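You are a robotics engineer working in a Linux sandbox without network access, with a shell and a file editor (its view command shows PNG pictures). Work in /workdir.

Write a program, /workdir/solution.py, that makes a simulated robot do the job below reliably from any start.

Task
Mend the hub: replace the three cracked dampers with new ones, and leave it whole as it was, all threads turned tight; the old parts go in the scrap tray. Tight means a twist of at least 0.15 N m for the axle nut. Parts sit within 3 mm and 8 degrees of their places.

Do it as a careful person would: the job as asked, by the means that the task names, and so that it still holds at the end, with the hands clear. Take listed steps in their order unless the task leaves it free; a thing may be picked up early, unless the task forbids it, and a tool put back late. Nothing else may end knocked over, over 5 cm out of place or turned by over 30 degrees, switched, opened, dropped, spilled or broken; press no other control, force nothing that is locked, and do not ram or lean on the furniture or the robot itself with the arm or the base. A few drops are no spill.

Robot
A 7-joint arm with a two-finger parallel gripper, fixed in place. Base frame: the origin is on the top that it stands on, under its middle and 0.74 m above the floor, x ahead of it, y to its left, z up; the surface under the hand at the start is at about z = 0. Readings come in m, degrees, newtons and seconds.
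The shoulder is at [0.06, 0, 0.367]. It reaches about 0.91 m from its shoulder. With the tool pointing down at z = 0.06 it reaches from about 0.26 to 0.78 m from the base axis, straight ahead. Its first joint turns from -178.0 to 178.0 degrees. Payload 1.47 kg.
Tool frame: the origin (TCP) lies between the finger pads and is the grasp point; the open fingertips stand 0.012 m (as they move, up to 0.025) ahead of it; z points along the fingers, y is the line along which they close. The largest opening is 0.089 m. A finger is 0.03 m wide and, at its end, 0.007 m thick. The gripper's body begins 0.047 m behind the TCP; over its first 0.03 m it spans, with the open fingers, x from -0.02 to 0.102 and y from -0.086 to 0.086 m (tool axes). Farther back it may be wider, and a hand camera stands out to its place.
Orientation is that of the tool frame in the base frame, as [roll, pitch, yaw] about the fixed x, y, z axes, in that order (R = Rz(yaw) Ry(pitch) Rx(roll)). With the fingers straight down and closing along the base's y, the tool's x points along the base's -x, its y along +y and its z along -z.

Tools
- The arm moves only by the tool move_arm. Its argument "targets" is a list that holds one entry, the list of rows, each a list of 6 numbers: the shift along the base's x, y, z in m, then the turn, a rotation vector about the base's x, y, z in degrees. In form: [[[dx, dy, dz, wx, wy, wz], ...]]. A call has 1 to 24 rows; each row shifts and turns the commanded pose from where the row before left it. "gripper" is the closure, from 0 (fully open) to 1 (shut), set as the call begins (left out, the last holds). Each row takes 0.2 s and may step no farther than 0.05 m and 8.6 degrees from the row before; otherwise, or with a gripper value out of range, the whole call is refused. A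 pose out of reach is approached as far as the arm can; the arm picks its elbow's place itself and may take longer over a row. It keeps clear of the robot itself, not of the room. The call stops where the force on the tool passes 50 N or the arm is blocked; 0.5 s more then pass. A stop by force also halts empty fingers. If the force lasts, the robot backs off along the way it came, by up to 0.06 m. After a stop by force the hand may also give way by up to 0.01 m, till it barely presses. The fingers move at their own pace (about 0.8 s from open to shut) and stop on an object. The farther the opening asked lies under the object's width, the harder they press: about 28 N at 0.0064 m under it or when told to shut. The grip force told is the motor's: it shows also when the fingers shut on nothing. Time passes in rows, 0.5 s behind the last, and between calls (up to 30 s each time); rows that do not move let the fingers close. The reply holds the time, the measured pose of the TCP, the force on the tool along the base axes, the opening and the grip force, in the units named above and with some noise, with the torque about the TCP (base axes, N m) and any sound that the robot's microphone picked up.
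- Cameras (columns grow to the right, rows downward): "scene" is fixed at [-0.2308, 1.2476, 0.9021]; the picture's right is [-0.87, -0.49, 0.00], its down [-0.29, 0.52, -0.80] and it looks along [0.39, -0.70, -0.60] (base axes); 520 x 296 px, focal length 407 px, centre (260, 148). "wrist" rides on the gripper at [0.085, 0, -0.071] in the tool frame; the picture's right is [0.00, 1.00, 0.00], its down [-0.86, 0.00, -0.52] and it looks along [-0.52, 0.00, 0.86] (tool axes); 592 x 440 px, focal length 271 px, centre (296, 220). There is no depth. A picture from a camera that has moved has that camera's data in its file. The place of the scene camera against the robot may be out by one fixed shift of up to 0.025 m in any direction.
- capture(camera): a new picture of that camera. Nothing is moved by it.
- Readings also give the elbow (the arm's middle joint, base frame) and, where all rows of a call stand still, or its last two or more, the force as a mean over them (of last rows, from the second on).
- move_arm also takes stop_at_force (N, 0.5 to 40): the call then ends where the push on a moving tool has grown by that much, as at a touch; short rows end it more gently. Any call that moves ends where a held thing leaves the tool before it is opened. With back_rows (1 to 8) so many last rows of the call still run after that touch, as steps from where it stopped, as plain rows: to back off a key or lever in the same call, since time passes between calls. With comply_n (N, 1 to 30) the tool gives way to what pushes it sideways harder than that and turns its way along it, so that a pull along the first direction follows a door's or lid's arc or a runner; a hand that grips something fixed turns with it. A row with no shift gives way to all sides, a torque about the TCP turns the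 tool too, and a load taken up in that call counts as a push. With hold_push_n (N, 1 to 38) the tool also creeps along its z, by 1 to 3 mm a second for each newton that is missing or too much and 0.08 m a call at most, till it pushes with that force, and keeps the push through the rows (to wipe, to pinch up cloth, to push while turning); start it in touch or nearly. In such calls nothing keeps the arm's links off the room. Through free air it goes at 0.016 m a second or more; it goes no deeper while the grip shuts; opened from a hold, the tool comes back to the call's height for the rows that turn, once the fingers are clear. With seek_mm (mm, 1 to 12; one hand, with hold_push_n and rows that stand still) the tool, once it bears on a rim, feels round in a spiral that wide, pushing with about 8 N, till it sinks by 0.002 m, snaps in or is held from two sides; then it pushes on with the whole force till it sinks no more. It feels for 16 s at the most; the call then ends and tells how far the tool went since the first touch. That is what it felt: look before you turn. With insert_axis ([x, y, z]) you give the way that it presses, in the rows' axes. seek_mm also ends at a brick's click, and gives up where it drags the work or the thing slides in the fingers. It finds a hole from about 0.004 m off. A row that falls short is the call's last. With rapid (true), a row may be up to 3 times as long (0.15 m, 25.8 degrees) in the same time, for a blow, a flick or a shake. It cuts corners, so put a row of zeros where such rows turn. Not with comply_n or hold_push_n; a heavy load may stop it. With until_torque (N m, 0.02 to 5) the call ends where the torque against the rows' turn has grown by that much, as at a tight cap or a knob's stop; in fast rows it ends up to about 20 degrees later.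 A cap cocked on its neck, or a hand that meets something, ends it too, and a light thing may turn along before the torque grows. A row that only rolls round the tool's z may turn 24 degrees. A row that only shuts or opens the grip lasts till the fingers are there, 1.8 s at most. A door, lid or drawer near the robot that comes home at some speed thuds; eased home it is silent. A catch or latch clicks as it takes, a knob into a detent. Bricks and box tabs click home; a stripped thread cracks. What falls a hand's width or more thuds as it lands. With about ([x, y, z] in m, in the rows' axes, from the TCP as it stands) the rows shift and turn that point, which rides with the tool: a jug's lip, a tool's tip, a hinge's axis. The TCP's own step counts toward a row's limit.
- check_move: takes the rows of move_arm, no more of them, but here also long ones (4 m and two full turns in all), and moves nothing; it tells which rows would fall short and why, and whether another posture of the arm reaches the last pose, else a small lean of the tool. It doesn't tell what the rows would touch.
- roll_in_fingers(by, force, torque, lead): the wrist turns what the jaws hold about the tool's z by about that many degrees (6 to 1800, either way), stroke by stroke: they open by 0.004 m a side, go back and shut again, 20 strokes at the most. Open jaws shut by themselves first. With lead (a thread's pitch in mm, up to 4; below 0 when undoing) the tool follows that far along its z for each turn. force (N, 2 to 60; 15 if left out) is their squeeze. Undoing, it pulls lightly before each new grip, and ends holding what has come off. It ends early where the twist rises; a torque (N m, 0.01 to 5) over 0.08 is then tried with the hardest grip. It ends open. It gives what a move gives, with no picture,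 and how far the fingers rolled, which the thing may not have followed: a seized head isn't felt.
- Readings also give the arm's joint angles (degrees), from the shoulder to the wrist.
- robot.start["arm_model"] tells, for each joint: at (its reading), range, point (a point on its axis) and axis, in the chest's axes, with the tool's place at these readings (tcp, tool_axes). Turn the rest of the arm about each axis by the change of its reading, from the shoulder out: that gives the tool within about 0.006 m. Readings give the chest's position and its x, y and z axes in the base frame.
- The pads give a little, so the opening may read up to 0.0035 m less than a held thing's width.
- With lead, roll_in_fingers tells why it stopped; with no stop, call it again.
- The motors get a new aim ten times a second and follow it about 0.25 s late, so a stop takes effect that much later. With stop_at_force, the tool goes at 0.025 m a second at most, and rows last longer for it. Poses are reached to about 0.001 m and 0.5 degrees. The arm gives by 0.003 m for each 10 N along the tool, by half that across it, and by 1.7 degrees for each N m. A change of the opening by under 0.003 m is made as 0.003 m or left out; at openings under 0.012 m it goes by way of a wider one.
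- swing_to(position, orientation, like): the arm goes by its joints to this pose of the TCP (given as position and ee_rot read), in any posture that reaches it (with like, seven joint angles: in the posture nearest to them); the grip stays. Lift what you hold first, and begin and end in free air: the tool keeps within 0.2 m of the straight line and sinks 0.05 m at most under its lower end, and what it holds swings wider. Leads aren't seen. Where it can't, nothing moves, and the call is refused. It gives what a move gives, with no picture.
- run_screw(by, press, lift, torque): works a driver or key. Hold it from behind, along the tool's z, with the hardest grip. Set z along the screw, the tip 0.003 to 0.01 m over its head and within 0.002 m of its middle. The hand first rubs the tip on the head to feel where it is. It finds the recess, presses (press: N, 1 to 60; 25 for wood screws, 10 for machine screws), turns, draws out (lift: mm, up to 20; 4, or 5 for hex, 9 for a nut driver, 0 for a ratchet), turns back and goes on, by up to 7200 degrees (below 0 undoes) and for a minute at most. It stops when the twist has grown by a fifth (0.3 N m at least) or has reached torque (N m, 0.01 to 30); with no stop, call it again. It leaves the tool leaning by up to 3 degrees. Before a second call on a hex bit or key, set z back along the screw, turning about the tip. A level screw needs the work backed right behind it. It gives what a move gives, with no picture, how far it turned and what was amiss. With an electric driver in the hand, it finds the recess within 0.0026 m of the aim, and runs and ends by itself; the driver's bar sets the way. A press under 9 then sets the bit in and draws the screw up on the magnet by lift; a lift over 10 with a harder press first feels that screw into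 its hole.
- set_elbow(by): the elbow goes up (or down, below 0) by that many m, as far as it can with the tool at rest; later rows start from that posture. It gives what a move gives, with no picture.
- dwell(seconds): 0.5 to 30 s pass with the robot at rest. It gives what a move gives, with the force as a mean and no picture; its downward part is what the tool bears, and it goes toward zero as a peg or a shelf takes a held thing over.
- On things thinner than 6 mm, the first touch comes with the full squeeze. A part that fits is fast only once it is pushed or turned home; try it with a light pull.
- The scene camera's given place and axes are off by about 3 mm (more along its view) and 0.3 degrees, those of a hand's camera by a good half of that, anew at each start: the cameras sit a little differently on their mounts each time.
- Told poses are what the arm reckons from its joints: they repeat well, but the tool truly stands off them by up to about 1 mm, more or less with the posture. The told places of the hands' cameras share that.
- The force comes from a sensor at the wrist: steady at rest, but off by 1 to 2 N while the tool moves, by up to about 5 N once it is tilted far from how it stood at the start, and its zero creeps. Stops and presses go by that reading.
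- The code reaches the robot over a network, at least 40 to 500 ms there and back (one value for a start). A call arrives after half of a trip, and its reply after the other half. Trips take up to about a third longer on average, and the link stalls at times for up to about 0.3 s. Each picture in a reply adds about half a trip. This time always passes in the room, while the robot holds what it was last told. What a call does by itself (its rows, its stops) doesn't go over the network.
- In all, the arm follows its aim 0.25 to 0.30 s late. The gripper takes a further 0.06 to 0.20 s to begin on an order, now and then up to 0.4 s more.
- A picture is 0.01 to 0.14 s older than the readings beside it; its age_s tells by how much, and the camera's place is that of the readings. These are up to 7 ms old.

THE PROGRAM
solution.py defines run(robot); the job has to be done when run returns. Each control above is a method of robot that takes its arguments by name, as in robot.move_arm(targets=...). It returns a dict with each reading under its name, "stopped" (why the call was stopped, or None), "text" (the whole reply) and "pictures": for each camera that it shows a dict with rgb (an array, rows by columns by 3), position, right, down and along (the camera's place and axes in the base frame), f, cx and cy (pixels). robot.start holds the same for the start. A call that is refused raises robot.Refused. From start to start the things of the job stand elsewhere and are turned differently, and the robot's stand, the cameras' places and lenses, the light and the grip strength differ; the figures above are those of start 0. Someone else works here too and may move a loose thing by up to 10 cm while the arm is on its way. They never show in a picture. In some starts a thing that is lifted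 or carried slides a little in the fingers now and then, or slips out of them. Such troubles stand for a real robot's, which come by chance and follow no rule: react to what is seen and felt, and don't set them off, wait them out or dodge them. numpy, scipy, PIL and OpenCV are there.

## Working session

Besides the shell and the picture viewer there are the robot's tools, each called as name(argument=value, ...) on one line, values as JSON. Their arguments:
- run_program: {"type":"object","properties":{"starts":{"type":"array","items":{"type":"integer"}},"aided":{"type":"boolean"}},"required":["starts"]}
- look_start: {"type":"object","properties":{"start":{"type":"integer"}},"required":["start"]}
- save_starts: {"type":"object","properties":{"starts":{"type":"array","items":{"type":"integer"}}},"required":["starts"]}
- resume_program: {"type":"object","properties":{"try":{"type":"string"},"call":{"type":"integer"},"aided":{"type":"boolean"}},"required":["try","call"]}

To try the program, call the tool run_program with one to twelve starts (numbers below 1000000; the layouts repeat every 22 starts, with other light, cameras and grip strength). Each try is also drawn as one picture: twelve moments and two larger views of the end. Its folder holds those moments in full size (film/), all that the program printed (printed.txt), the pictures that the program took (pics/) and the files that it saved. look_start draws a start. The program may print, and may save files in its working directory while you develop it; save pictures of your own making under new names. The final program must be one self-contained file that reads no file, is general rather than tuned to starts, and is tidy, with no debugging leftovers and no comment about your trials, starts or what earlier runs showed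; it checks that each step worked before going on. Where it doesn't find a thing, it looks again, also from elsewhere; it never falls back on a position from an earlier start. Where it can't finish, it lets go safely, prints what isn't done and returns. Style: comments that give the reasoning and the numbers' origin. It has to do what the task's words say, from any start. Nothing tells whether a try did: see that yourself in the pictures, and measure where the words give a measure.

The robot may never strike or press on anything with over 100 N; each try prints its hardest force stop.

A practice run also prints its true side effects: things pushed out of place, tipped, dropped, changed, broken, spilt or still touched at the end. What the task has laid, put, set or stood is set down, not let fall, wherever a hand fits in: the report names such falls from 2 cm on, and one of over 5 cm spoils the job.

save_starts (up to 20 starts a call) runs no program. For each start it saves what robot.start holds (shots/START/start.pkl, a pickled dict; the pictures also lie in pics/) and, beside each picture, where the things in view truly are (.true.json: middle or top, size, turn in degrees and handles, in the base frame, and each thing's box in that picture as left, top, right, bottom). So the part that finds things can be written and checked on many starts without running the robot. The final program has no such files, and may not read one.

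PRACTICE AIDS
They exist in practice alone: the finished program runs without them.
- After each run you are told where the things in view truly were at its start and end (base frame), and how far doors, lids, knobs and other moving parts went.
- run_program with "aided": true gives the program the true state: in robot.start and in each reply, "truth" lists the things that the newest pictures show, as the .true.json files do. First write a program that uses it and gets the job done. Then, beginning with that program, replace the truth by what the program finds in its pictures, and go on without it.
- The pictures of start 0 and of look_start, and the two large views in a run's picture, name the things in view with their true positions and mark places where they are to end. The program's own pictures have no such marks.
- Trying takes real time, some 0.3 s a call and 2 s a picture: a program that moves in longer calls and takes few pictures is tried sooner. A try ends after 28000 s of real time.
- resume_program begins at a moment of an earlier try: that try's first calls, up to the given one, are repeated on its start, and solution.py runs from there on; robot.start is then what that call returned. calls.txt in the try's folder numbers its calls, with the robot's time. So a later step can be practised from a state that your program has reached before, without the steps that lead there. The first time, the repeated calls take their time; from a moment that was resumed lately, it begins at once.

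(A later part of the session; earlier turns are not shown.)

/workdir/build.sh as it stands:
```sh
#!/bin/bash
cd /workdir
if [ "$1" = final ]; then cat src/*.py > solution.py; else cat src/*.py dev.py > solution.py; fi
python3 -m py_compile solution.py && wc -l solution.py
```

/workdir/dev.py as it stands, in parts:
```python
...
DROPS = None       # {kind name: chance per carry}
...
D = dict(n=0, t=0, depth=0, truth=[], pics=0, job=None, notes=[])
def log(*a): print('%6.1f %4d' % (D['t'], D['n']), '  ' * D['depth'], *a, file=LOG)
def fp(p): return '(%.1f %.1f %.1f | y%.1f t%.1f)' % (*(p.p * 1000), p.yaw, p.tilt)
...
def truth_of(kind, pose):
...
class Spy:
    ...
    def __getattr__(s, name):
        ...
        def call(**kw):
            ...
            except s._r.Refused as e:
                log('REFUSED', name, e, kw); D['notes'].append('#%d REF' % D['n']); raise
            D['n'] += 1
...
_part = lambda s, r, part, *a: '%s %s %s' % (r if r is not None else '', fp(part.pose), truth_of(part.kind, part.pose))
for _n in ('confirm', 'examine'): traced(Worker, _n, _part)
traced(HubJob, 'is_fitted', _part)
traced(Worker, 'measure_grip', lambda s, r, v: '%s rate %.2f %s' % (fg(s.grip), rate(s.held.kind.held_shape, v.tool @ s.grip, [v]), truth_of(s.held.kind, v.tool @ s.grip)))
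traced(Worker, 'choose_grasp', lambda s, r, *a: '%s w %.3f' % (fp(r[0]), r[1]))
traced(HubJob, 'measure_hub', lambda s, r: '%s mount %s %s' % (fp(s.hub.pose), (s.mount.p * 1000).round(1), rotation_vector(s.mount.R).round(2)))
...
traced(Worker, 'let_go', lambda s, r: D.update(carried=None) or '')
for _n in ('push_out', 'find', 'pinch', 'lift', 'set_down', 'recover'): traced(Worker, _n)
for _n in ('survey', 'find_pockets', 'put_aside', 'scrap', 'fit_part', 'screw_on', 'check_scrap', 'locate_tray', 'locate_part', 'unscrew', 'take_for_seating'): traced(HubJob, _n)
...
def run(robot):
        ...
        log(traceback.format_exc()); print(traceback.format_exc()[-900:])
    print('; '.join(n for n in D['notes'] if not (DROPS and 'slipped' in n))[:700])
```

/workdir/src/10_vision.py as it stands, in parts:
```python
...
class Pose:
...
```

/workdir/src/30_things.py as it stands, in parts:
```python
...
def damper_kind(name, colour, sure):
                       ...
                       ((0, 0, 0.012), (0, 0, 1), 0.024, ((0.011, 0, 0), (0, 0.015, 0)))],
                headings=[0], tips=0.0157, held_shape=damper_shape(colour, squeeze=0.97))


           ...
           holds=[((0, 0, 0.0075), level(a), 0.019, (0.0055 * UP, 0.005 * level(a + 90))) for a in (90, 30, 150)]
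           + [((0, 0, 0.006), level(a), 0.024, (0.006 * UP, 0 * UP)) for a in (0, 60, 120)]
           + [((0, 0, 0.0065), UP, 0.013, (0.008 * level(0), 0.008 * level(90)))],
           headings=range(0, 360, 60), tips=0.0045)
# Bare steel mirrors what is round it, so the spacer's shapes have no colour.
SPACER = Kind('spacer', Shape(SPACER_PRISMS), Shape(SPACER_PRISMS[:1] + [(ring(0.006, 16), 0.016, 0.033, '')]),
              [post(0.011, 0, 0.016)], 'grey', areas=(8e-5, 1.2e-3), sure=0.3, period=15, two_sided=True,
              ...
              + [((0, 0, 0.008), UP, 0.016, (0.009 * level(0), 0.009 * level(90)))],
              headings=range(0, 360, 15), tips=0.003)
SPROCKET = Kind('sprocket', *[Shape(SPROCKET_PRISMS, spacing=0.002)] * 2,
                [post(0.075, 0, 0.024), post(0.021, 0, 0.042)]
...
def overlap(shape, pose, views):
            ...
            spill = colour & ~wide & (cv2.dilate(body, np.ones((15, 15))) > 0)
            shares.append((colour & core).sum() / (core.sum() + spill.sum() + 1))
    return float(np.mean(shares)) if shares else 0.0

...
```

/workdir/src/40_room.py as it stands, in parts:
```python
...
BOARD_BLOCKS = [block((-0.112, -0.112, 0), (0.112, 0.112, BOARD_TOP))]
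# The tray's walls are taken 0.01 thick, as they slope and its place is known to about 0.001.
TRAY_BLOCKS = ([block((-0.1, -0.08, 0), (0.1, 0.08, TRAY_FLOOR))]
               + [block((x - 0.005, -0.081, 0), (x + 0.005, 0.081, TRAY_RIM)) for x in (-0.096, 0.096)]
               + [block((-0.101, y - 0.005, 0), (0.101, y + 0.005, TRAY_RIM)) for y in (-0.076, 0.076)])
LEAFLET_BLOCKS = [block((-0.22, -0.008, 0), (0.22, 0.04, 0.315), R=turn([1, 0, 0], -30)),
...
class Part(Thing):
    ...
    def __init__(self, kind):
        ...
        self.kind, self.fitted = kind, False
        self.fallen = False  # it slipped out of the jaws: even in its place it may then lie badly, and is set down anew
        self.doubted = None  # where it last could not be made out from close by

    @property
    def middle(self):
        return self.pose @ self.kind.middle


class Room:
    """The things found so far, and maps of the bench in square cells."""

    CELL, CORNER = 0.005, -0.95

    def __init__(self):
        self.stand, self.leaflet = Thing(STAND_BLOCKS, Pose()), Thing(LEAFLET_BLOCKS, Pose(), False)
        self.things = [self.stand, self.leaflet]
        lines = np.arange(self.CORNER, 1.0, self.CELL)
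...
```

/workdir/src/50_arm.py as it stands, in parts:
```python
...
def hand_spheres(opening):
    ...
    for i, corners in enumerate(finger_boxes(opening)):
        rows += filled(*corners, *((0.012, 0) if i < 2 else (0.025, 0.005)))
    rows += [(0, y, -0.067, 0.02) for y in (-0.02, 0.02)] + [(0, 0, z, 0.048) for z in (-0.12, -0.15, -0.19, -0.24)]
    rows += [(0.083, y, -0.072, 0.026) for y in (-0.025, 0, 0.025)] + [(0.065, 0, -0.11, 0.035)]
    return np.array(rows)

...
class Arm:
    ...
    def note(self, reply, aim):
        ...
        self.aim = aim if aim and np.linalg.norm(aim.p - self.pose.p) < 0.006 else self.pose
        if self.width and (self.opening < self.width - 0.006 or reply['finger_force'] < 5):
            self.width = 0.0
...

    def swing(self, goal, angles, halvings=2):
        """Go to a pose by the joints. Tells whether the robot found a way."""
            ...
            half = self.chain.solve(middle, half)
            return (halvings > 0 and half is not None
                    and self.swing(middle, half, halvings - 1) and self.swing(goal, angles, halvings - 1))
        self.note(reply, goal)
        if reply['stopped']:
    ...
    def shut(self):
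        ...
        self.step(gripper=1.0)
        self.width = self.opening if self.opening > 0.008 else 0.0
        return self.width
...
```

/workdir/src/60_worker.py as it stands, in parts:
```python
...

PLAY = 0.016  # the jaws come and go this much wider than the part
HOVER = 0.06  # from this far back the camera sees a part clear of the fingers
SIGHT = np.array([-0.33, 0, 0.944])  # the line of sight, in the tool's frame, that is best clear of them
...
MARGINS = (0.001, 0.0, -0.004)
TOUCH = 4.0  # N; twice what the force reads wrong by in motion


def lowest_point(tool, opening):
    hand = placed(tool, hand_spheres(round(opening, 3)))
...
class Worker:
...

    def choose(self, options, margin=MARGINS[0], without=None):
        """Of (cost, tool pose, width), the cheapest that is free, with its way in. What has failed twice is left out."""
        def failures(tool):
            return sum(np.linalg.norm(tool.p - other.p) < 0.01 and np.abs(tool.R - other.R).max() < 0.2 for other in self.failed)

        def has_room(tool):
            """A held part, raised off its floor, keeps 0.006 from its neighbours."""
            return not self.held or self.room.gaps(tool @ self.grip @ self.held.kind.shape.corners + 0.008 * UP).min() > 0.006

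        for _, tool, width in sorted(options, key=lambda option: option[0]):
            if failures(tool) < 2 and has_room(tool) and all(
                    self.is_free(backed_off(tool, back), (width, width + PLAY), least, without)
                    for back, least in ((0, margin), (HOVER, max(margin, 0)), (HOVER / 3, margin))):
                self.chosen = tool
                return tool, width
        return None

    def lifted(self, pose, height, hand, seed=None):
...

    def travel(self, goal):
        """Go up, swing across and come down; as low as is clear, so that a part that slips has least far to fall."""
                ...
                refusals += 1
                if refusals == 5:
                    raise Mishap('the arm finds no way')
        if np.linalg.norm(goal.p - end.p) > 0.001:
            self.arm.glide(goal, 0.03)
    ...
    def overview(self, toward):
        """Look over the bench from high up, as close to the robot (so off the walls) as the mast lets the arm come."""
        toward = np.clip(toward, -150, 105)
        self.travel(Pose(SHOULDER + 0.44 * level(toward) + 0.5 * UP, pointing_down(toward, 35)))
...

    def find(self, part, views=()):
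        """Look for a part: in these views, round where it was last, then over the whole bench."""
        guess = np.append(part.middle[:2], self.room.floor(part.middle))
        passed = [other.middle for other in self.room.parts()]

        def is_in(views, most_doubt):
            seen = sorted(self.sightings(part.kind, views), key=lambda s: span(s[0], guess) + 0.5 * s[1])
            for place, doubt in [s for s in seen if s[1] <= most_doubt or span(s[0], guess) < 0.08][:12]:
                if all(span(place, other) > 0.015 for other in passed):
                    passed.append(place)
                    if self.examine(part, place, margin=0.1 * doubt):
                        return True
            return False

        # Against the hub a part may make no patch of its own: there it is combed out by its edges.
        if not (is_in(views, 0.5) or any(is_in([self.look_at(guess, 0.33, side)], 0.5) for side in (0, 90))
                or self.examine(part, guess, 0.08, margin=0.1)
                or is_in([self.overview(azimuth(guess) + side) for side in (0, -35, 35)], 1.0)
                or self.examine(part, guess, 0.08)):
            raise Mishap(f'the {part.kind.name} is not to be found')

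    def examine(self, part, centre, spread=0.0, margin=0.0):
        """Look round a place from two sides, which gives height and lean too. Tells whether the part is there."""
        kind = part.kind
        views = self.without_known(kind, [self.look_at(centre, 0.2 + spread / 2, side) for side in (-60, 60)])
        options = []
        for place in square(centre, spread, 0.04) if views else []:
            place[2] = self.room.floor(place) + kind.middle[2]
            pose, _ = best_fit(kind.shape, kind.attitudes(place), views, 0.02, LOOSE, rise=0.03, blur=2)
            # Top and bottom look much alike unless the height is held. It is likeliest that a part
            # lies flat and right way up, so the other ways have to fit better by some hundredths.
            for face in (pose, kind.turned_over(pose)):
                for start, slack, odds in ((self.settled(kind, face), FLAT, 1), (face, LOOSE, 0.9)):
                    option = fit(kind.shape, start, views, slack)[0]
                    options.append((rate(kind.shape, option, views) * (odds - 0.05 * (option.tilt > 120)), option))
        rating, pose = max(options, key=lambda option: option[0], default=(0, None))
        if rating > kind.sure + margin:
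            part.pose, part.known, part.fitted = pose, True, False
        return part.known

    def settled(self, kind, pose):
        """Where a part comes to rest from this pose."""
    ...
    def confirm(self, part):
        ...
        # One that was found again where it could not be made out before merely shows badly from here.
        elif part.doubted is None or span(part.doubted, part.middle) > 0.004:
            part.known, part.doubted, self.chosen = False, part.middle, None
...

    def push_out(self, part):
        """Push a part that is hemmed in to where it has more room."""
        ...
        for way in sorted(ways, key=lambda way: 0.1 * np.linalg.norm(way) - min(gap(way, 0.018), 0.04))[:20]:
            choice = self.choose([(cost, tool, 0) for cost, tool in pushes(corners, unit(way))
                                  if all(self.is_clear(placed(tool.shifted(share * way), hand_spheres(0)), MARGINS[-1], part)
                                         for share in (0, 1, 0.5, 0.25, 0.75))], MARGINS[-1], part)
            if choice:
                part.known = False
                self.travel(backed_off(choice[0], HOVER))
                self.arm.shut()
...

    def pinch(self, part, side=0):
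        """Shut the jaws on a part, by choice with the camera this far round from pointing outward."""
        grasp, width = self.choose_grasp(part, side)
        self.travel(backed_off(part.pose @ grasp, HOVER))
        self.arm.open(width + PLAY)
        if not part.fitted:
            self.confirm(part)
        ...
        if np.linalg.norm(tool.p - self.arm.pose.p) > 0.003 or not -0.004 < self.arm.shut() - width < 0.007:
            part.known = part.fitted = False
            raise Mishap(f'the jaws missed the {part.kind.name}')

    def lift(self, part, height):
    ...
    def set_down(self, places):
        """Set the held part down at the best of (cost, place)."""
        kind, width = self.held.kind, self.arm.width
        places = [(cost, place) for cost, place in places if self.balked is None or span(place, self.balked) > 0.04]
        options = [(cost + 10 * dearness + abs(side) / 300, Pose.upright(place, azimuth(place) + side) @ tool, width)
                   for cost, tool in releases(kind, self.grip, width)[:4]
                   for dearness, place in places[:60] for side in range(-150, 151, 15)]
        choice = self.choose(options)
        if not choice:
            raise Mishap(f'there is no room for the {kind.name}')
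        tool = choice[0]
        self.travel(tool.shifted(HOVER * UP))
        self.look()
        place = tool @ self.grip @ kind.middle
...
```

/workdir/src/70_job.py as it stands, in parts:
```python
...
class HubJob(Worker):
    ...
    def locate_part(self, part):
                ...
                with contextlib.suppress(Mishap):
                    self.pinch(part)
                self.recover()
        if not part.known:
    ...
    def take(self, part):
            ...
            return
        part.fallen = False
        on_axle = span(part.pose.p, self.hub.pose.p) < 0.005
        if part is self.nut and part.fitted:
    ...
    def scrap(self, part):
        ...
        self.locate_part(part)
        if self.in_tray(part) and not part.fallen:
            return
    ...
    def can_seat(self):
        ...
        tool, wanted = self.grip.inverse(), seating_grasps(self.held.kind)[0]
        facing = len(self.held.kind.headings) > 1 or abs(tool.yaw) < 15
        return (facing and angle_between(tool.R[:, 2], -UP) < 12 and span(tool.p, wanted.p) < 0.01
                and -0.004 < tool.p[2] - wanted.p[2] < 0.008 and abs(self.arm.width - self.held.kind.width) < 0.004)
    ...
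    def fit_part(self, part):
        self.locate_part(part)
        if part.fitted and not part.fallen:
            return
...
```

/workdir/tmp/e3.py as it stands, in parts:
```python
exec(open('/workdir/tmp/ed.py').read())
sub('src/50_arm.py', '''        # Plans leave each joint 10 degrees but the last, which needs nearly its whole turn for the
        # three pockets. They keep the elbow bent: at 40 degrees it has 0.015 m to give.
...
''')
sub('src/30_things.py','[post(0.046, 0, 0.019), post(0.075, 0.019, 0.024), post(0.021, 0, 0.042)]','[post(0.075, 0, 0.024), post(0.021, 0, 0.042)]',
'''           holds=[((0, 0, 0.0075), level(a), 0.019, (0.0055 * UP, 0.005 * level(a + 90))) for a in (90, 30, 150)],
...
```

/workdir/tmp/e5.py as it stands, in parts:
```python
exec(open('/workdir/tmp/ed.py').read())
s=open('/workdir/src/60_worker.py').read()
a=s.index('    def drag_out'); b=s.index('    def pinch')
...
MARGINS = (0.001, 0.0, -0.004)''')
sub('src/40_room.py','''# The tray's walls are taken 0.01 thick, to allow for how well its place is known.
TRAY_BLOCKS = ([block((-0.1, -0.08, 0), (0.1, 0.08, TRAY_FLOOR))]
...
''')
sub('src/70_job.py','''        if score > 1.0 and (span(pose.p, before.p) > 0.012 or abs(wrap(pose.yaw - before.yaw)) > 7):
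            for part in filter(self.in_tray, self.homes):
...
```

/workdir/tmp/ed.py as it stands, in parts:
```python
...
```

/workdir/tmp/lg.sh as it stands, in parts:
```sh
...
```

View /workdir/tmp/a.png

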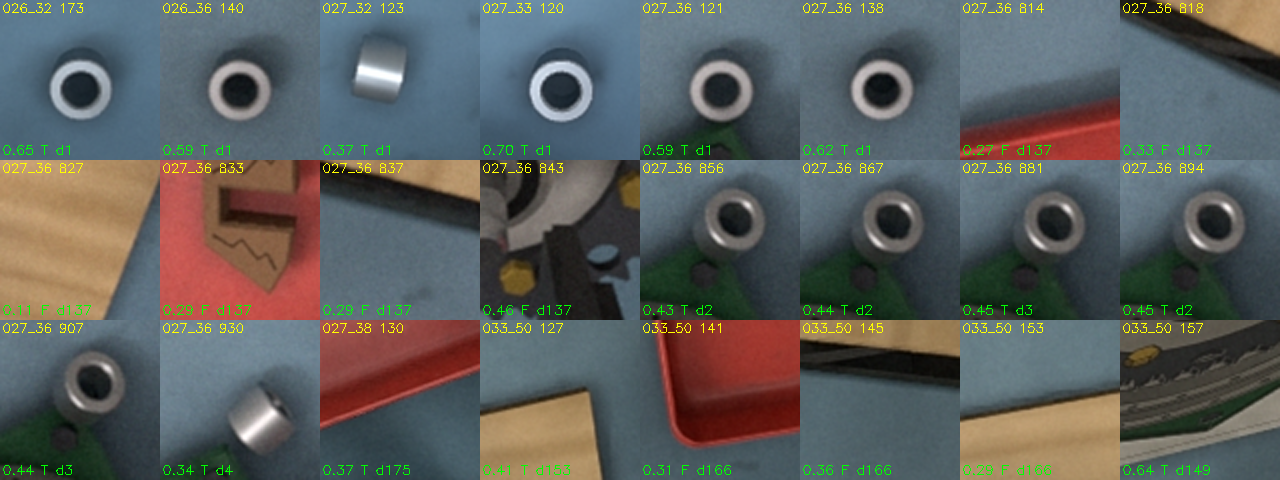

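```bash
cd /workdir && cat > tmp/sp2.py <<'EOF'
exec(open('/workdir/tmp/lib.py').read())
import re
cases=[]
for f in sorted(glob.glob('/workdir/runs/0[23]*/log.txt')):
    run=f.split('/')[-2]
    if int(run[:3])<24: continue
    L=open(f).read().split('\n'); step=0
    for i,l in enumerate(L):
        m=re.search(r'#### STEP (\d+)',l)
        if m: step=int(m.group(1))
        m=re.search(r' examine spacer \[(.*?)\]',l)
        if m:
            caps=[]
            for k in range(i+1,min(i+80,len(L))):
                if L[k].endswith('capture'): caps.append(int(L[k].split()[1]))
                mm=re.search(r'= (True|False) *\(.*?(TRUTH d=\[(.*?)\].*)?$',L[k])
                if mm: break
            if len(caps)<2: continue
            cases.append((run,step,caps,np.array([float(x) for x in m.group(1).split()])))
out=[]
for run,step,caps,centre in cases:
    job=JOB(run,step); kind=SPACER; job.spacer.known=False
    views=[LV(run,c) for c in caps]; options=[]
    place=centre.copy(); place[2]=job.room.floor(place)+kind.middle[2]
    pose,_=best_fit(kind.shape,kind.attitudes(place),views,0.02,LOOSE,rise=0.03,blur=2)
    for face in (pose,kind.turned_over(pose)):
        for start,slack,odds in ((job.settled(kind,face),FLAT,1),(face,LOOSE,0.9)):
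            o=fit(kind.shape,start,views,slack)[0]; options.append((rate(kind.shape,o,views)*odds,o))
    r,p=max(options,key=lambda o:o[0])
    t=[t for t in views[0].d['truth'] or [] if t['name']=='spacer collar']
    d=np.linalg.norm(t[0]['centre']-p@kind.middle)*1000 if t else 999
    sh=[]
    for v in views:
        b=(silhouette(v,kind.shape,p)&v.usable)>0
        sh.append([ (colour_mask(v,n)&b).sum()/(b.sum()+1) for n in ('grey','white','blue','wood','red')])
    print(run[:3],run[9:],caps[0],'r %.2f d %3.0f tilt %3.0f'%(r,d,p.tilt),np.round(sh,2).T.tolist()[:2],np.round(np.mean(sh,0)[2:],2),'gap %.3f'%job.room.leaflet.gaps((p@kind.middle)[None])[0])
    out.append((run,step,caps,centre))
pickle.dump(out,open('/workdir/tmp/spacer_cases.pkl','wb'))
EOF
python3 tmp/sp2.py
```

```text
026 32 173 r 0.62 d   1 tilt   0 [[0.45, 0.48], [0.35, 0.38]] [0.47 0.   0.  ] gap 0.093
026 36 140 r 0.60 d   1 tilt   0 [[0.63, 0.67], [0.39, 0.35]] [0.2 0.  0. ] gap 0.081
027 32 123 r 0.40 d   1 tilt  90 [[0.62, 0.56], [0.34, 0.24]] [0.52 0.   0.  ] gap 0.112
027 33 120 r 0.65 d   1 tilt   0 [[0.42, 0.41], [0.34, 0.33]] [0.67 0.   0.  ] gap 0.062
027 36 121 r 0.61 d   1 tilt   0 [[0.62, 0.65], [0.32, 0.16]] [0.18 0.   0.  ] gap 0.128
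027 36 138 r 0.62 d   1 tilt   0 [[0.62, 0.66], [0.39, 0.39]] [0.2 0.  0. ] gap 0.049
027 36 814 r 0.29 d 125 tilt  99 [[0.01, 0.04], [0.0, 0.0]] [0.44 0.   0.5 ] gap 0.124
027 36 818 r 0.31 d 616 tilt 121 [[0.0, 0.02], [0.0, 0.0]] [0.35 0.29 0.  ] gap 0.359
027 36 827 r 0.20 d 224 tilt 118 [[0.0, 0.0], [0.0, 0.0]] [0. 1. 0.] gap 0.212
027 36 833 r 0.25 d 197 tilt  90 [[0.0, 0.0], [0.0, 0.0]] [0.   0.74 0.08] gap 0.212
027 36 837 r 0.23 d 566 tilt  99 [[0.0, 0.0], [0.0, 0.0]] [0.72 0.01 0.  ] gap 0.369
027 36 843 r 0.39 d 131 tilt  28 [[0.74, 0.75], [0.0, 0.14]] [0. 0. 0.] gap 0.248
027 36 856 r 0.37 d   2 tilt  45 [[0.64, 0.62], [0.05, 0.01]] [0.09 0.   0.  ] gap 0.137
027 36 867 r 0.39 d   2 tilt 135 [[0.62, 0.62], [0.05, 0.01]] [0.08 0.   0.  ] gap 0.137
027 36 881 r 0.39 d   3 tilt 135 [[0.61, 0.65], [0.05, 0.02]] [0.09 0.   0.  ] gap 0.137
027 36 894 r 0.40 d   2 tilt 135 [[0.63, 0.63], [0.06, 0.01]] [0.09 0.   0.  ] gap 0.137
027 36 907 r 0.39 d   3 tilt  45 [[0.62, 0.62], [0.05, 0.03]] [0.1 0.  0. ] gap 0.137
027 36 930 r 0.31 d   4 tilt  95 [[0.77, 0.73], [0.28, 0.28]] [0.22 0.   0.  ] gap 0.129
027 38 130 r 0.32 d 175 tilt  79 [[0.03, 0.02], [0.0, 0.0]] [0.42 0.   0.54] gap 0.184
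033 50 127 r 0.37 d 153 tilt  76 [[0.0, 0.03], [0.0, 0.0]] [0.01 0.97 0.  ] gap 0.068
033 50 141 r 0.28 d 213 tilt 111 [[0.0, 0.0], [0.0, 0.0]] [0.   0.   0.99] gap 0.258
033 50 145 r 0.32 d 650 tilt  68 [[0.0, 0.01], [0.0, 0.0]] [0.76 0.   0.  ] gap 0.397
033 50 153 r 0.23 d 206 tilt 102 [[0.06, 0.05], [0.0, 0.0]] [0.55 0.37 0.  ] gap 0.069
033 50 157 r 0.30 d 132 tilt  94 [[0.02, 0.01], [0.0, 0.0]] [0.49 0.43 0.  ] gap 0.064
```

```bash
cd /workdir && for x in "51 219" "52 283" "54 221"; do set -- $x; grep -E "swing_to" runs/033_start$1/log.txt | awk -v n=$2 '$2>=n-8 && $2<=n+3' | sed -E "s/ +/ /g; s/ e \[.*//; s/'orientation'.*'like'/like/; s/([0-9]+\.[0-9]{2})[0-9]+/\1/g; s/it found no way there; nothing moved//" | cut -c1-170; echo; done; python3 - <<'EOF'
import pickle,gzip
st=pickle.load(gzip.open('/workdir/runs/033_start51/state01.pk')); print(st['start']['arm_model']['range'])
EOF
```

```text
 440.1 219 REFUSED swing_to  {'position': [0.21, -0.29, 0.10], like: [-24.41, 13.45, -52.35, 165.15, 126.57, 53.75, -164.90]}
 442.8 220 . swing_to dq=13 q=[-45, 3, -17, 145, 51, 54, -75] -> [ 323.6 -244.3 179.4]
 445.7 221 . swing_to dq=0 q=[-25, 13, -52, 165, 126, 54, -165] -> [ 213.1 -297.1 103.8]

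 465.1 283 REFUSED swing_to  {'position': [-0.04, 0.49, 0.13], like: [80.18, 24.20, 10.00, 136.55, 126.95, 43.79, -165.0]}
 468.3 284 . swing_to dq=2 q=[83, 25, 11, 127, 68, 40, -42] -> [-82.7 471.9 130.1]
 471.5 285 . swing_to dq=0 q=[80, 24, 11, 136, 127, 44, -165] -> [-43.9 498.1 129.9]

 383.1 213 . swing_to dq=1 q=[-84, 28, -2, 119, -8, 41, -30] -> [ 82.3 -475.7 98.2]
 394.6 221 REFUSED swing_to  {'position': [0.01, -0.37, 0.15], like: [-117.09, 6.61, 38.82, 162.19, -121.70, 55.99, 165.0]}
 397.4 222 . swing_to dq=7 q=[-93, 11, 11, 142, -61, 51, 64] -> [ -6.3 -381.8 149.5]
 400.1 223 . swing_to dq=7 q=[-109, 6, 31, 162, -122, 56, 166] -> [ 11.7 -373.1 149.6]

[[-175.0, 175.0], [-116.0, 118.0], [-175.0, 175.0], [-3.0, 181.0], [-175.0, 175.0], [-95.0, 178.0], [-175.0, 175.0]]
```

```bash
cd /workdir && cp -r src tmp/src_033 && cat > tmp/e1.py <<'EOF'
exec(open('/workdir/tmp/ed.py').read())
# --- things
sub('src/30_things.py',"headings=[0], tips=0.0157","headings=[0, 180], tips=0.0157")
sub('src/30_things.py',"""           + [((0, 0, 0.006), level(a), 0.024, (0.006 * UP, 0 * UP)) for a in (0, 60, 120)]
           + [((0, 0, 0.0065), UP, 0.013, (0.008 * level(0), 0.008 * level(90)))],
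""","""           + [((0, 0, 0.006), level(a), 0.024, (0.006 * UP, 0 * UP)) for a in (0, 60, 120)],
""")
sub('src/30_things.py',"""# Bare steel mirrors what is round it, so the spacer's shapes have no colour.
SPACER = Kind('spacer', Shape(SPACER_PRISMS), Shape(""","""SPACER = Kind('spacer', Shape(SPACER_PRISMS, 'grey'), Shape(""")
sub('src/30_things.py',"""              headings=range(0, 360, 15), tips=0.003)
""","""              headings=range(0, 360, 15), tips=0.003, held_shape=Shape(SPACER_PRISMS))
""")
sub('src/30_things.py',"""            shares.append((colour & core).sum() / (core.sum() + spill.sum() + 1))
""","""            if shape.colour == 'grey':
                # Bare steel mirrors what is round it, and may lie on steel: it is enough if a quarter is grey.
                shares.append(min(1, 4 * (colour & core).sum() / (core.sum() + 1)) ** 2)
            else:
                shares.append((colour & core).sum() / (core.sum() + spill.sum() + 1))
""")
# --- room
sub('src/40_room.py',"""# The tray's walls are taken 0.01 thick, as they slope and its place is known to about 0.001.
""","")
sub('src/40_room.py',"""block((x - 0.005, -0.081, 0), (x + 0.005, 0.081, TRAY_RIM)) for x in (-0.096, 0.096)]""","""block((x, -0.081, 0), (x + 0.006, 0.081, TRAY_RIM)) for x in (-0.101, 0.095)]""")
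sub('src/40_room.py',"""block((-0.101, y - 0.005, 0), (0.101, y + 0.005, TRAY_RIM)) for y in (-0.076, 0.076)]""","""block((-0.101, y, 0), (0.101, y + 0.006, TRAY_RIM)) for y in (-0.081, 0.075)]""")
sub('src/40_room.py',"""        self.doubted = None  # where it last could not be made out from close by
""","""        self.doubts = []  # where it seemed to be since it was last in hand, but could not be made out or taken
""")
sub('src/40_room.py',"""        return self.pose @ self.kind.middle

""","""        return self.pose @ self.kind.middle

    def doubt(self):
        \"\"\"Have the part looked for anew.\"\"\"
        self.known = self.fitted = False
        self.doubts.append(self.middle)

    def doubts_at(self, place):
        return sum(span(place, other) < 0.005 for other in self.doubts)

""")
# --- arm
sub('src/50_arm.py',"""        rows += filled(*corners, *((0.012, 0) if i < 2 else (0.025, 0.005)))
""","""        rows += filled(*corners, *((0.012, 0) if i < 2 else (0.025, 0.005)))
        # The fingertips' points are close enough for the tray's wall not to pass between them.
        rows += filled((*corners[0][:2], corners[1][2]), corners[1], 0.0055, 0)[::2] if i < 2 else []
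""")
sub('src/50_arm.py',"def swing(self, goal, angles, halvings=2):","def swing(self, goal, angles, may_halve=True):")
sub('src/50_arm.py',"""            return (halvings > 0 and half is not None
                    and self.swing(middle, half, halvings - 1) and self.swing(goal, angles, halvings - 1))
""","""            return may_halve and half is not None and self.swing(middle, half, False) and self.swing(goal, angles, False)
""")
sub('src/50_arm.py',"""0 if nothing (the thinnest part is 0.013).\"\"\"""","""0 if nothing or just the axle (0.012; parts are 0.016 up).\"\"\"""")
sub('src/50_arm.py',"self.opening > 0.008 else","self.opening > 0.014 else")
sub('src/50_arm.py',"""(self.opening < self.width - 0.006 or""","""(self.opening < max(self.width - 0.006, 0.014) or""")
# --- worker
sub('src/60_worker.py',"""PLAY = 0.016  # the jaws come and go this much wider than the part
""","""PLAY = 0.016  # the jaws come and go this much wider than the part; at a pinch a third of it does
""")
sub('src/60_worker.py','''    def choose(self, options, margin=MARGINS[0], without=None):
        """Of (cost, tool pose, width), the cheapest that is free, with its way in. What has failed twice is left out."""
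        def failures(tool):
            return sum(np.linalg.norm(tool.p - other.p) < 0.01 and np.abs(tool.R - other.R).max() < 0.2 for other in self.failed)

        def has_room(tool):
            """A held part, raised off its floor, keeps 0.006 from its neighbours."""
            return not self.held or self.room.gaps(tool @ self.grip @ self.held.kind.shape.corners + 0.008 * UP).min() > 0.006

        for _, tool, width in sorted(options, key=lambda option: option[0]):
            if failures(tool) < 2 and has_room(tool) and all(
                    self.is_free(backed_off(tool, back), (width, width + PLAY), least, without)
                    for back, least in ((0, margin), (HOVER, max(margin, 0)), (HOVER / 3, margin))):
                self.chosen = tool
                return tool, width
        return None
''','''    def can_enter(self, tool, width, margin=MARGINS[0], without=None):
        """Whether the hand is free at this pose and on its way in."""
        return all(self.is_free(backed_off(tool, back), (width, width + play(margin)), least, without)
                   for back, least in ((0, margin), (HOVER, max(margin, 0)), (HOVER / 3, margin)))

    def choose(self, options, suits):
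        """Of (cost, tool pose, width), the cheapest that suits. What has failed twice is left out."""
        for _, tool, width in sorted(options, key=lambda option: option[0]):
            failures = sum(np.linalg.norm(tool.p - old.p) < 0.01 and np.abs(tool.R - old.R).max() < 0.2 for old in self.failed)
            if failures < 2 and suits(tool, width):
                self.chosen = tool
                return tool, width
        return None
''')
sub('src/60_worker.py','''def lowest_point(tool, opening):''','''def play(margin):
    return PLAY if margin > 0 else PLAY / 3


def awkwardness(tool, side=0):
    """A cost that rises steeply toward the end of the wrist's range, where the camera points at the robot."""
    return 3 * (wrap(tool.yaw - azimuth(tool.p) - side) / 180) ** 4


def lowest_point(tool, opening):''')
sub('src/60_worker.py','''    def travel(self, goal):''','''    def travel(self, goal, detour=True):''')
sub('src/60_worker.py','''                if refusals == 5:
                    raise Mishap('the arm finds no way')
''','''                if refusals == 2 and detour:
                    # Close to the robot one posture may not lead to the next: go by a plain one, out in the open.
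                    toward = np.clip(azimuth(self.arm.aim.p), *SWEEP)
                    self.travel(Pose(SHOULDER + 0.44 * level(toward) + 0.38 * UP, pointing_down(toward)), False)
                    return self.travel(goal, False)
                if refusals == 8:
                    raise Mishap('the arm finds no way')
''')
sub('src/60_worker.py',"toward = np.clip(toward, -150, 105)","toward = np.clip(toward, *SWEEP)")
sub('src/60_worker.py',"""TOUCH = 4.0 ""","""SWEEP = (-150, 105)  # the headings between which the raised arm is clear of its mast
TOUCH = 4.0 """)
s=open('/workdir/src/60_worker.py').read()
a=s.index('    def find(self, part'); b=s.index('    def settled(')
s=s[:a]+'''    def find(self, part, views=()):
        """Look for a part: in these views, round where it was last, then over the whole bench.

        A clear find ends the search; without one it goes on to the end, and the likeliest counts.
        """
        kind = part.kind
        guess = np.append(part.middle[:2], self.room.floor(part.middle))
        passed, finds = [other.middle for other in self.room.parts()], []

        def is_at(place, spread=0.0):
            rating, pose = self.examine(kind, place, spread)
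            if rating > kind.sure:
                finds.append((rating - 0.05 * part.doubts_at(pose @ kind.middle), pose))
            return any(rating > kind.sure + 0.1 for rating, _ in finds)

        def is_in(views, most_doubt):
            seen = sorted(self.sightings(kind, views), key=lambda s: span(s[0], guess) + 0.5 * s[1])
            for place, _ in [s for s in seen if s[1] <= most_doubt or span(s[0], guess) < 0.08][:12]:
                if all(span(place, other) > 0.015 for other in passed):
                    passed.append(place)
                    if is_at(place):
                        return True
            return False

        # Against the hub a part may make no patch of its own: there it is combed out by its edges.
        if not (is_in(views, 0.5) or any(is_in([self.look_at(guess, 0.33, side)], 0.5) for side in (0, 90))
                or is_at(guess, 0.08) or is_in([self.overview(azimuth(guess) + side) for side in (0, -35, 35)], 1.0) or finds):
            raise Mishap(f'the {kind.name} is not to be found')
        part.pose, part.known, part.fitted = max(finds, key=lambda find: find[0])[1], True, False

    def examine(self, kind, centre, spread):
        """Look round a place from two sides, which gives height and lean too. Gives the best rating and pose."""
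        views = self.without_known(kind, [self.look_at(centre, 0.2 + spread / 2, side) for side in (-60, 60)])
        options = []
        for place in square(centre, spread, 0.04) if views else []:
            place[2] = self.room.floor(place) + kind.middle[2]
            pose, _ = best_fit(kind.shape, kind.attitudes(place), views, 0.02, LOOSE, rise=0.03, blur=2)
            # What seems to lie inside another part or on the leaflet is a piece of that.
            if any(thing.gaps(pose @ [kind.middle])[0] < 0 for thing in self.room.parts() + [self.room.leaflet]):
                continue
            # Top and bottom look much alike unless the height is held. It is likeliest that a part
            # lies flat and right way up, so the other ways have to fit better by some hundredths.
            for face in (pose, kind.turned_over(pose)):
                for start, slack, odds in ((self.settled(kind, face), FLAT, 1), (face, LOOSE, 0.9)):
                    option = fit(kind.shape, start, views, slack)[0]
                    options.append((rate(kind.shape, option, views) * (odds - 0.05 * (option.tilt > 120)), option))
        return max(options, key=lambda option: option[0], default=(0, None))

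'''+s[b:]
a=s.index('        elif part.doubted is None'); b=s.index('    def push_out(')
s=s[:a]+'''        elif not part.doubts_at(part.middle):
            part.doubt()
            self.chosen = None
            raise Mishap(f'the {part.kind.name} is not where it was')

    def choose_grasp(self, part, side, goal):
        """A grasp that can seat the part if there is one, else the one that brings it nearest to upright.

        Gives the tool's pose in the part's frame, the width that is held, and the opening to come with.
        """
        kind = part.kind

        @functools.lru_cache
        def others():
            return [(cost + angle_between(tool.R[:, 2], -UP) / 30 + 2 * (1 - share) + awkwardness(tool), tool, width)
                    for tool, width, share in other_grasps(kind, part.pose) if lowest_point(tool, width) > 0.001
                    for cost, _ in releases(kind, tool.inverse() @ part.pose, width)[:1]]

        # Over a pocket the camera sees best from outside, which is where a grasp with its x along the part's puts it.
        seating = [(awkwardness(part.pose @ grasp, side) + (awkwardness(goal @ grasp) if goal else 0)
                    + 0.5 * (kind is NEW_DAMPER and abs(grasp.yaw) > 90), part.pose @ grasp, kind.width)
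                   for grasp in seating_grasps(kind)]
        for margin in MARGINS:
            suits = functools.partial(self.can_enter, margin=margin, without=part)
            choice = self.choose(seating, suits) or (kind is not SPROCKET and self.choose(others(), suits))
            if choice:
                return part.pose.inverse() @ choice[0], choice[1], choice[1] + play(margin)
        part.doubt()
        self.push_out(part)
        raise Mishap(f'the fingers cannot get at the {kind.name}')

'''+s[b:]
open('/workdir/src/60_worker.py','w').write(s)
sub('src/60_worker.py','''            choice = self.choose([(cost, tool, 0) for cost, tool in pushes(corners, unit(way))
                                  if all(self.is_clear(placed(tool.shifted(share * way), hand_spheres(0)), MARGINS[-1], part)
                                         for share in (0, 1, 0.5, 0.25, 0.75))], MARGINS[-1], part)
            if choice:
                part.known = False
''','''            def suits(tool, width):
                return all(self.is_clear(placed(tool.shifted(share * way), hand_spheres(width)), MARGINS[-1], part)
                           for share in (0, 1, 0.5, 0.25, 0.75)) and self.can_enter(tool, width, MARGINS[-1], part)

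            choice = self.choose([(cost, tool, 0) for cost, tool in pushes(corners, unit(way))], suits)
            if choice:
''')
sub('src/60_worker.py','''    def pinch(self, part, side=0):
        """Shut the jaws on a part, by choice with the camera this far round from pointing outward."""
        grasp, width = self.choose_grasp(part, side)
        self.travel(backed_off(part.pose @ grasp, HOVER))
        self.arm.open(width + PLAY)
''','''    def pinch(self, part, side=0, goal=None):
        """Shut the jaws on a part, by choice with the camera this far round from pointing outward, here and at its goal."""
        grasp, width, opening = self.choose_grasp(part, side, goal)
        self.travel(backed_off(part.pose @ grasp, HOVER))
        self.arm.open(opening)
''')
sub('src/60_worker.py','''            part.known = part.fitted = False
            raise Mishap(f'the jaws missed''','''            part.doubt()
            raise Mishap(f'the jaws missed''')
sub('src/60_worker.py','''        part.known = part.fitted = False
        self.chosen = self.balked = None
''','''        part.known, part.fitted, part.doubts = False, False, []
        self.chosen = self.balked = None
''')
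sub('src/60_worker.py','''        kind, width = self.held.kind, self.arm.width
''','''        kind, width = self.held.kind, self.arm.width

        def suits(tool, width):
            """The part, raised off its floor, keeps 0.006 from its neighbours; and once upright it can be taken for seating."""
            if self.room.gaps(tool @ self.grip @ kind.shape.corners + 0.008 * UP).min() < 0.006 or not self.can_enter(tool, width):
                return False
            pose = self.settled(kind, tool @ self.grip)
            return kind is OLD_DAMPER or pose.tilt > 10 or any(
                self.can_enter(pose @ grasp, kind.width, 0.004) for grasp in seating_grasps(kind))

''')
sub('src/60_worker.py',"choice = self.choose(options)","choice = self.choose(options, suits)")
# --- job
sub('src/70_job.py',"""            self.pinch(part)
        self.lift(""","""            self.pinch(part, goal=self.home(part) if part.kind in (NEW_DAMPER, SPROCKET) else None)
        self.lift(""")
sub('src/70_job.py',"""        facing = len(self.held.kind.headings) > 1 or abs(tool.yaw) < 15
""","""        facing = any(abs(wrap(tool.yaw - heading)) < 15 for heading in self.held.kind.headings)
""")
# --- dev
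sub('dev.py',"""for _n in ('confirm', 'examine'): traced(Worker, _n, _part)
""","""for _n in ('confirm', 'find'): traced(Worker, _n, _part)
traced(Worker, 'examine', lambda s, r, kind, *a: 'rating %.2f %s %s' % (r[0], r[1] and fp(r[1]), r[1] and truth_of(kind, r[1])))
""")
sub('dev.py',"('push_out', 'find', 'pinch'","('push_out', 'pinch'")
sub('dev.py',"'%s w %.3f' % (fp(r[0]), r[1])","'%s w %.3f open %.3f' % (fp(r[0]), r[1], r[2])")
sub('dev.py',"log('REFUSED', name, e, kw)","log('REFUSED', name, str(e)[:30], *[np.round(v, 2 if k == 'position' else 0) for k, v in kw.items() if k != 'targets'])")
sub('dev.py',"print('; '.join(n for n in D['notes'] if not (DROPS and 'slipped' in n))[:700])","print('; '.join(n for i, n in enumerate(D['notes']) if not (i and 'slipped' in n and 'DROP' in D['notes'][i - 1]) and not (i and n.split(' ', 2)[-1] == D['notes'][i - 1].split(' ', 2)[-1]))[:500])")
EOF
python3 tmp/e1.py; ./build.sh; cat tmp/nograsp.py; python3 - <<'EOF'
exec(open('/workdir/tmp/lib.py').read())
print(len(hand_spheres(0.03)), hand_spheres(0.03)[32:56].round(4))
EOF
```

```text
1959 solution.py
exec(open('/workdir/tmp/lib.py').read())
import time
rng=np.random.default_rng(int(sys.argv[1]))
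cases=[('021_start7',12,'new damper'),('021_start9',12,'new damper'),('025_start24',9,'cracked damper'),('025_start40',9,'cracked damper'),('021_start7',17,'axle nut'),('025_start40',17,'axle nut'),('021_start9',16,'spacer')]
for it in range(int(sys.argv[2])):
    run,step,name=cases[it%len(cases)]
    job=JOB(run,step); part=[p for p in job.homes if p.kind.name==name][0]; k=part.kind
    a=job.hub.pose.p; b=job.tray.pose.p if 'crack' in name else part.middle
    part.known=False
    while True:
        place=a+(b-a)*rng.uniform(0,1)+rng.normal(0,0.05,3)
        down=k.rests[rng.integers(len(k.rests))][0]
        R=turn(UP,rng.uniform(0,360))@swing_between(down,-UP)
        pose=k.laid(R,place,job.room.floor(place)+0.0005)
        if job.room.gaps(pose@k.shape.corners).min()>0 and not job.in_tray(type('P',(),dict(known=True,middle=pose@k.middle))): break
    part.pose,part.known,part.fitted=job.settled(k,pose),True,False
    t=time.time()
    class Pushed(Exception): pass
    def tr(goal): raise Pushed
    job.travel=tr
    try: g,w=job.choose_grasp(part,0); res='ok w%.3f lean %.0f'%(w,angle_between((part.pose@g).R[:,2],-UP))
    except Mishap as e: res='NONE'
    except Pushed: res='PUSH'
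    print(run[-8:],name,'r %.3f z %.3f tilt %.0f gap %.3f'%(span(part.middle,a),part.middle[2],part.pose.tilt,job.room.gaps(part.pose@k.shape.corners+0.012*UP,part).min()),res,'%.0fs'%(time.time()-t),flush=True)
224 [[-0.015  -0.015   0.0245  0.    ]
 [-0.015  -0.02    0.0245  0.    ]
 [-0.015  -0.025   0.0245  0.    ]
 [-0.01   -0.015   0.0245  0.    ]
 [-0.01   -0.02    0.0245  0.    ]
 [-0.01   -0.025   0.0245  0.    ]
 [-0.005  -0.015   0.0245  0.    ]
 [-0.005  -0.02    0.0245  0.    ]
 [-0.005  -0.025   0.0245  0.    ]
 [ 0.     -0.015   0.0245  0.    ]
 [ 0.     -0.02    0.0245  0.    ]
 [ 0.     -0.025   0.0245  0.    ]
 [ 0.005  -0.015   0.0245  0.    ]
 [ 0.005  -0.02    0.0245  0.    ]
 [ 0.005  -0.025   0.0245  0.    ]
 [ 0.01   -0.015   0.0245  0.    ]
 [ 0.01   -0.02    0.0245  0.    ]
 [ 0.01   -0.025   0.0245  0.    ]
 [ 0.015  -0.015   0.0245  0.    ]
 [ 0.015  -0.02    0.0245  0.    ]
 [ 0.015  -0.025   0.0245  0.    ]
 [-0.015   0.015  -0.0055  0.    ]
 [-0.015   0.015   0.0045  0.    ]
 [-0.015   0.015   0.0145  0.    ]]
```

```bash
cd /workdir && cat > tmp/e1.py <<'EOF'
exec(open('/workdir/tmp/ed.py').read())
sub('src/50_arm.py',"""        rows += filled(*corners, *((0.012, 0) if i < 2 else (0.025, 0.005)))
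        # The fingertips' points are close enough for the tray's wall not to pass between them.
        rows += filled((*corners[0][:2], corners[1][2]), corners[1], 0.0055, 0)[::2] if i < 2 else []
""","""        # The pads' points are close enough for the tray's wall not to pass between them.
        rows += filled(*corners, *((0.0055, 0) if i < 2 else (0.025, 0.005)))
""")
sub('tmp/nograsp.py',"g,w=job.choose_grasp(part,0)","g,w,_=job.choose_grasp(part,0,None)")
EOF
python3 tmp/e1.py; ./build.sh; cat > tmp/t54.py <<'EOF'
exec(open('/workdir/tmp/lib.py').read())
import time
rng=np.random.default_rng(0)
class Pushed(Exception): pass
def tr(goal): raise Pushed
def test(job,part):
    t=time.time(); job.travel=tr
    try: g,w,o=job.choose_grasp(part,0,None); res='ok w%.3f o%.3f lean %.0f'%(w,o,angle_between((part.pose@g).R[:,2],-UP))
    except Mishap as e: res='NONE'
    except Pushed: res='PUSH'
    return res+' %.0fs'%(time.time()-t)
job=JOB('033_start54',11); p=job.cracked[1]; print(test(job,p))
for it in range(14):
    job=JOB('033_start54',9); p=job.cracked[0]; k=p.kind; p.known=False
    while True:
        place=job.tray.pose@[rng.uniform(-.09,.09),rng.uniform(-.07,.07),0]
        down=k.rests[rng.integers(len(k.rests))][0] if it%2 else -UP
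        pose=k.laid(turn(UP,rng.uniform(0,360))@swing_between(down,-UP),place,0.0045)
        loc=np.abs(job.tray.pose.inverse()@pose@k.shape.corners).max(0)
        if loc[0]<0.0965 and loc[1]<0.0765 and (loc[0]>0.088 or loc[1]>0.068): break
    p.pose,p.known,p.fitted=job.settled(k,pose),True,False
    print((np.array([0.097,0.077])-loc[:2]).round(3),'tilt %.0f'%p.pose.tilt,test(job,p))
EOF
python3 tmp/t54.py
```

```text
1958 solution.py
PUSH 16s
[0.02  0.005] tilt 0 ok w0.028 o0.033 lean 0 5s
[0.002 0.041] tilt 0 ok w0.053 o0.069 lean 0 3s
[0.033 0.001] tilt 0 ok w0.053 o0.069 lean 0 0s
[0.002 0.005] tilt 0 NONE 19s
[0.019 0.002] tilt 0 ok w0.028 o0.033 lean 0 5s
[0.067 0.005] tilt 0 ok w0.028 o0.043 lean 0 3s
[0.002 0.037] tilt 0 NONE 19s
[0.034 0.001] tilt 0 ok w0.053 o0.069 lean 0 0s
[0.027 0.008] tilt 0 ok w0.028 o0.033 lean 0 6s
[0.008 0.037] tilt 0 ok w0.028 o0.043 lean 0 3s
[0.057 0.001] tilt 0 NONE 21s
[0.065 0.002] tilt 0 ok w0.053 o0.069 lean 0 3s
[0.009 0.036] tilt 0 ok w0.053 o0.069 lean 0 3s
[0.007 0.033] tilt 0 ok w0.028 o0.043 lean 0 3s
```

```bash
cd /workdir && cat > tmp/e1.py <<'EOF'
exec(open('/workdir/tmp/ed.py').read())
sub('src/40_room.py',"""        self.fallen = False  # it slipped out of the jaws: even in its place it may then lie badly, and is set down anew
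""","""        self.fallen = False  # it got where it is by slipping out of the jaws
""")
sub('src/40_room.py',"""    def doubt(self):
""","""    @property
    def may_stay(self):
        \"\"\"What has fallen into its place may lie badly: it is set down anew, unless it cannot be got at.\"\"\"
        return not self.fallen or len(self.doubts) > 3

    def doubt(self):
""")
sub('src/60_worker.py',"part.known, part.fitted, part.doubts = False, False, []","part.known, part.fitted, part.fallen, part.doubts = False, False, False, []")
sub('src/70_job.py',"""        part.fallen = False
""","")
sub('src/70_job.py',"self.in_tray(part) and not part.fallen","self.in_tray(part) and part.may_stay")
sub('src/70_job.py',"part.fitted and not part.fallen","part.fitted and part.may_stay")
sub('dev.py',"""            raise
        finally""","""            if sum('not to be found' in n for n in D['notes']) > 2: raise RuntimeError('lost for good')
            raise
        finally""")
EOF
python3 tmp/e1.py; ./build.sh; tmp/lg.sh 033_start53 205 256 170 | grep -E "swing|DROP|STEP|= \(.*w 0|d=.*x \[ *0. +0. "; grep -n "DROP" runs/033_start53/log.txt
```

```text
1963 solution.py
205 . saf=4.0 d=9x [ 0. 0. -35.] -> [ 272.3 -273.5 46.8] F[0.2, 0.0, 0.3] w 0.0676 ff 0.1 
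207 . d=3x [ 0. 0. 35.] -> [ 271.8 -273.2 82.3] F[0.4, -0.1, -0.3] w 0.0521 ff 27.0 
209 . d=1x [ 0. 0. 23.] -> [ 272.1 -273.1 104.8] F[0.2, -0.3, -0.2] w 0.0521 ff 27.4 
210 . swing_to dq=1 q=[-66, 32, -1, 98, 1, 50, -49] -> [ 292. -540.5 182.8] F[0.2, 0.0, -0.2] w 0.0521 ff 26.9 
211 . d=3x [ 0. 0. -70.] -> [ 292.6 -540.5 113.8] F[0.3, -0.2, -0.1] w 0.0521 ff 26.5 
214 . saf=4.0 d=13x [ 0. 0. -25.] -> [ 292.3 -540. 84.4] F[0.1, 0.4, 0.4] w 0.0521 ff 27.7 stopped in row 12: TOUCH as was asked
217 #### STEP 13 fit a new damper
217 = (7.5 -0.0 38.0 | y0.0 t180.0) w 0.053
218 . swing_to dq=1 q=[-40, 6, -1, 156, -1, 17, 28] -> [ 314.9 -224.7 105.7] F[0.1, 0.0, 0.3] w 0.0676 ff 0.1 
224 . d=3x [ 0. 0. 35.] -> [ 314.5 -225. 80.7] F[0.2, -0.1, -0.2] w 0.0521 ff 27.8 
226 . d=1x [ 0. 0. 24.2] -> [ 314.6 -225. 104.6] F[0.4, 0.0, 0.1] w 0.0521 ff 27.8 
228 !!!! DROP new damper z84 r181
229 . swing_to dq=129 q=[-54, 14, -2, 139, 0, 27, -35] -> [ 297.3 -350.3 121.7] F[0.14, 0.07, 0.17] w 0.0 ff 22.5 
233 . swing_to dq=5 q=[-51, 0, -6, 130, 0, 50, 0] -> [ 303.5 -367.8 249.7] F[0.1, -0.1, 0.2] w 0.016 ff 0.1 
235 . swing_to dq=5 q=[-45, 6, -5, 147, 2, 28, 61] -> [ 308.3 -293.7 137.9] F[0.1, -0.1, 0.4] w 0.016 ff 0.2 
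237 . swing_to dq=0 q=[-55, 6, 0, 146, 0, 28, -62] -> [ 282.4 -314.8 138.3] F[0.1, 0.3, 0.2] w 0.016 ff 0.0 
238 = (19.3 0.0 28.1 | y180.0 t120.0) w 0.053
239 . swing_to dq=1 q=[-39, 36, -5, 108, -10, 65, -17] -> [ 345.8 -329. 98.7] F[-0.3, 0.1, 0.4] w 0.016 ff 0.0 
240 . d=1x [ 0. 0. -5.] -> [ 345.5 -328.9 94.2] F[-0.4, 0.0, 0.5] w 0.016 ff 0.0 
246 . d=3x [ 0. 0. 35.] -> [ 318. -319.4 77.8] F[-0.3, 0.2, 0.2] w 0.0521 ff 26.9 
248 . d=5x [ 0. 0. 192.7] -> [ 317.6 -319.1 270.4] F[-0.9, -0.3, -0.1] w 0.0521 ff 27.0 
249 . swing_to dq=3 q=[-94, 18, -2, 143, -1, -40, 1] -> [ -3.1 -571.1 269.9] F[0.7, 0.8, -0.1] w 0.0521 ff 26.9 
251 !!!! DROP new damper z138 r259
252 . d=7x [ 0. 0. -181.2] -> [ -2.6 -570.5 166.5] F[0.52, 0.88, -0.18] w 0.0 ff 20.9 heard: thud
256 . swing_to dq=0 q=[-96, 33, 0, 86, 0, 61, 0] -> [ -6.5 -613.8 240.6] F[0.0, 0.0, 0.1] w 0.016 ff 0.0 
188: 220.4  117      !!!! DROP spacer z0 r149
455: 409.2  228      !!!! DROP new damper z84 r181
499: 455.4  251        !!!! DROP new damper z138 r259
```

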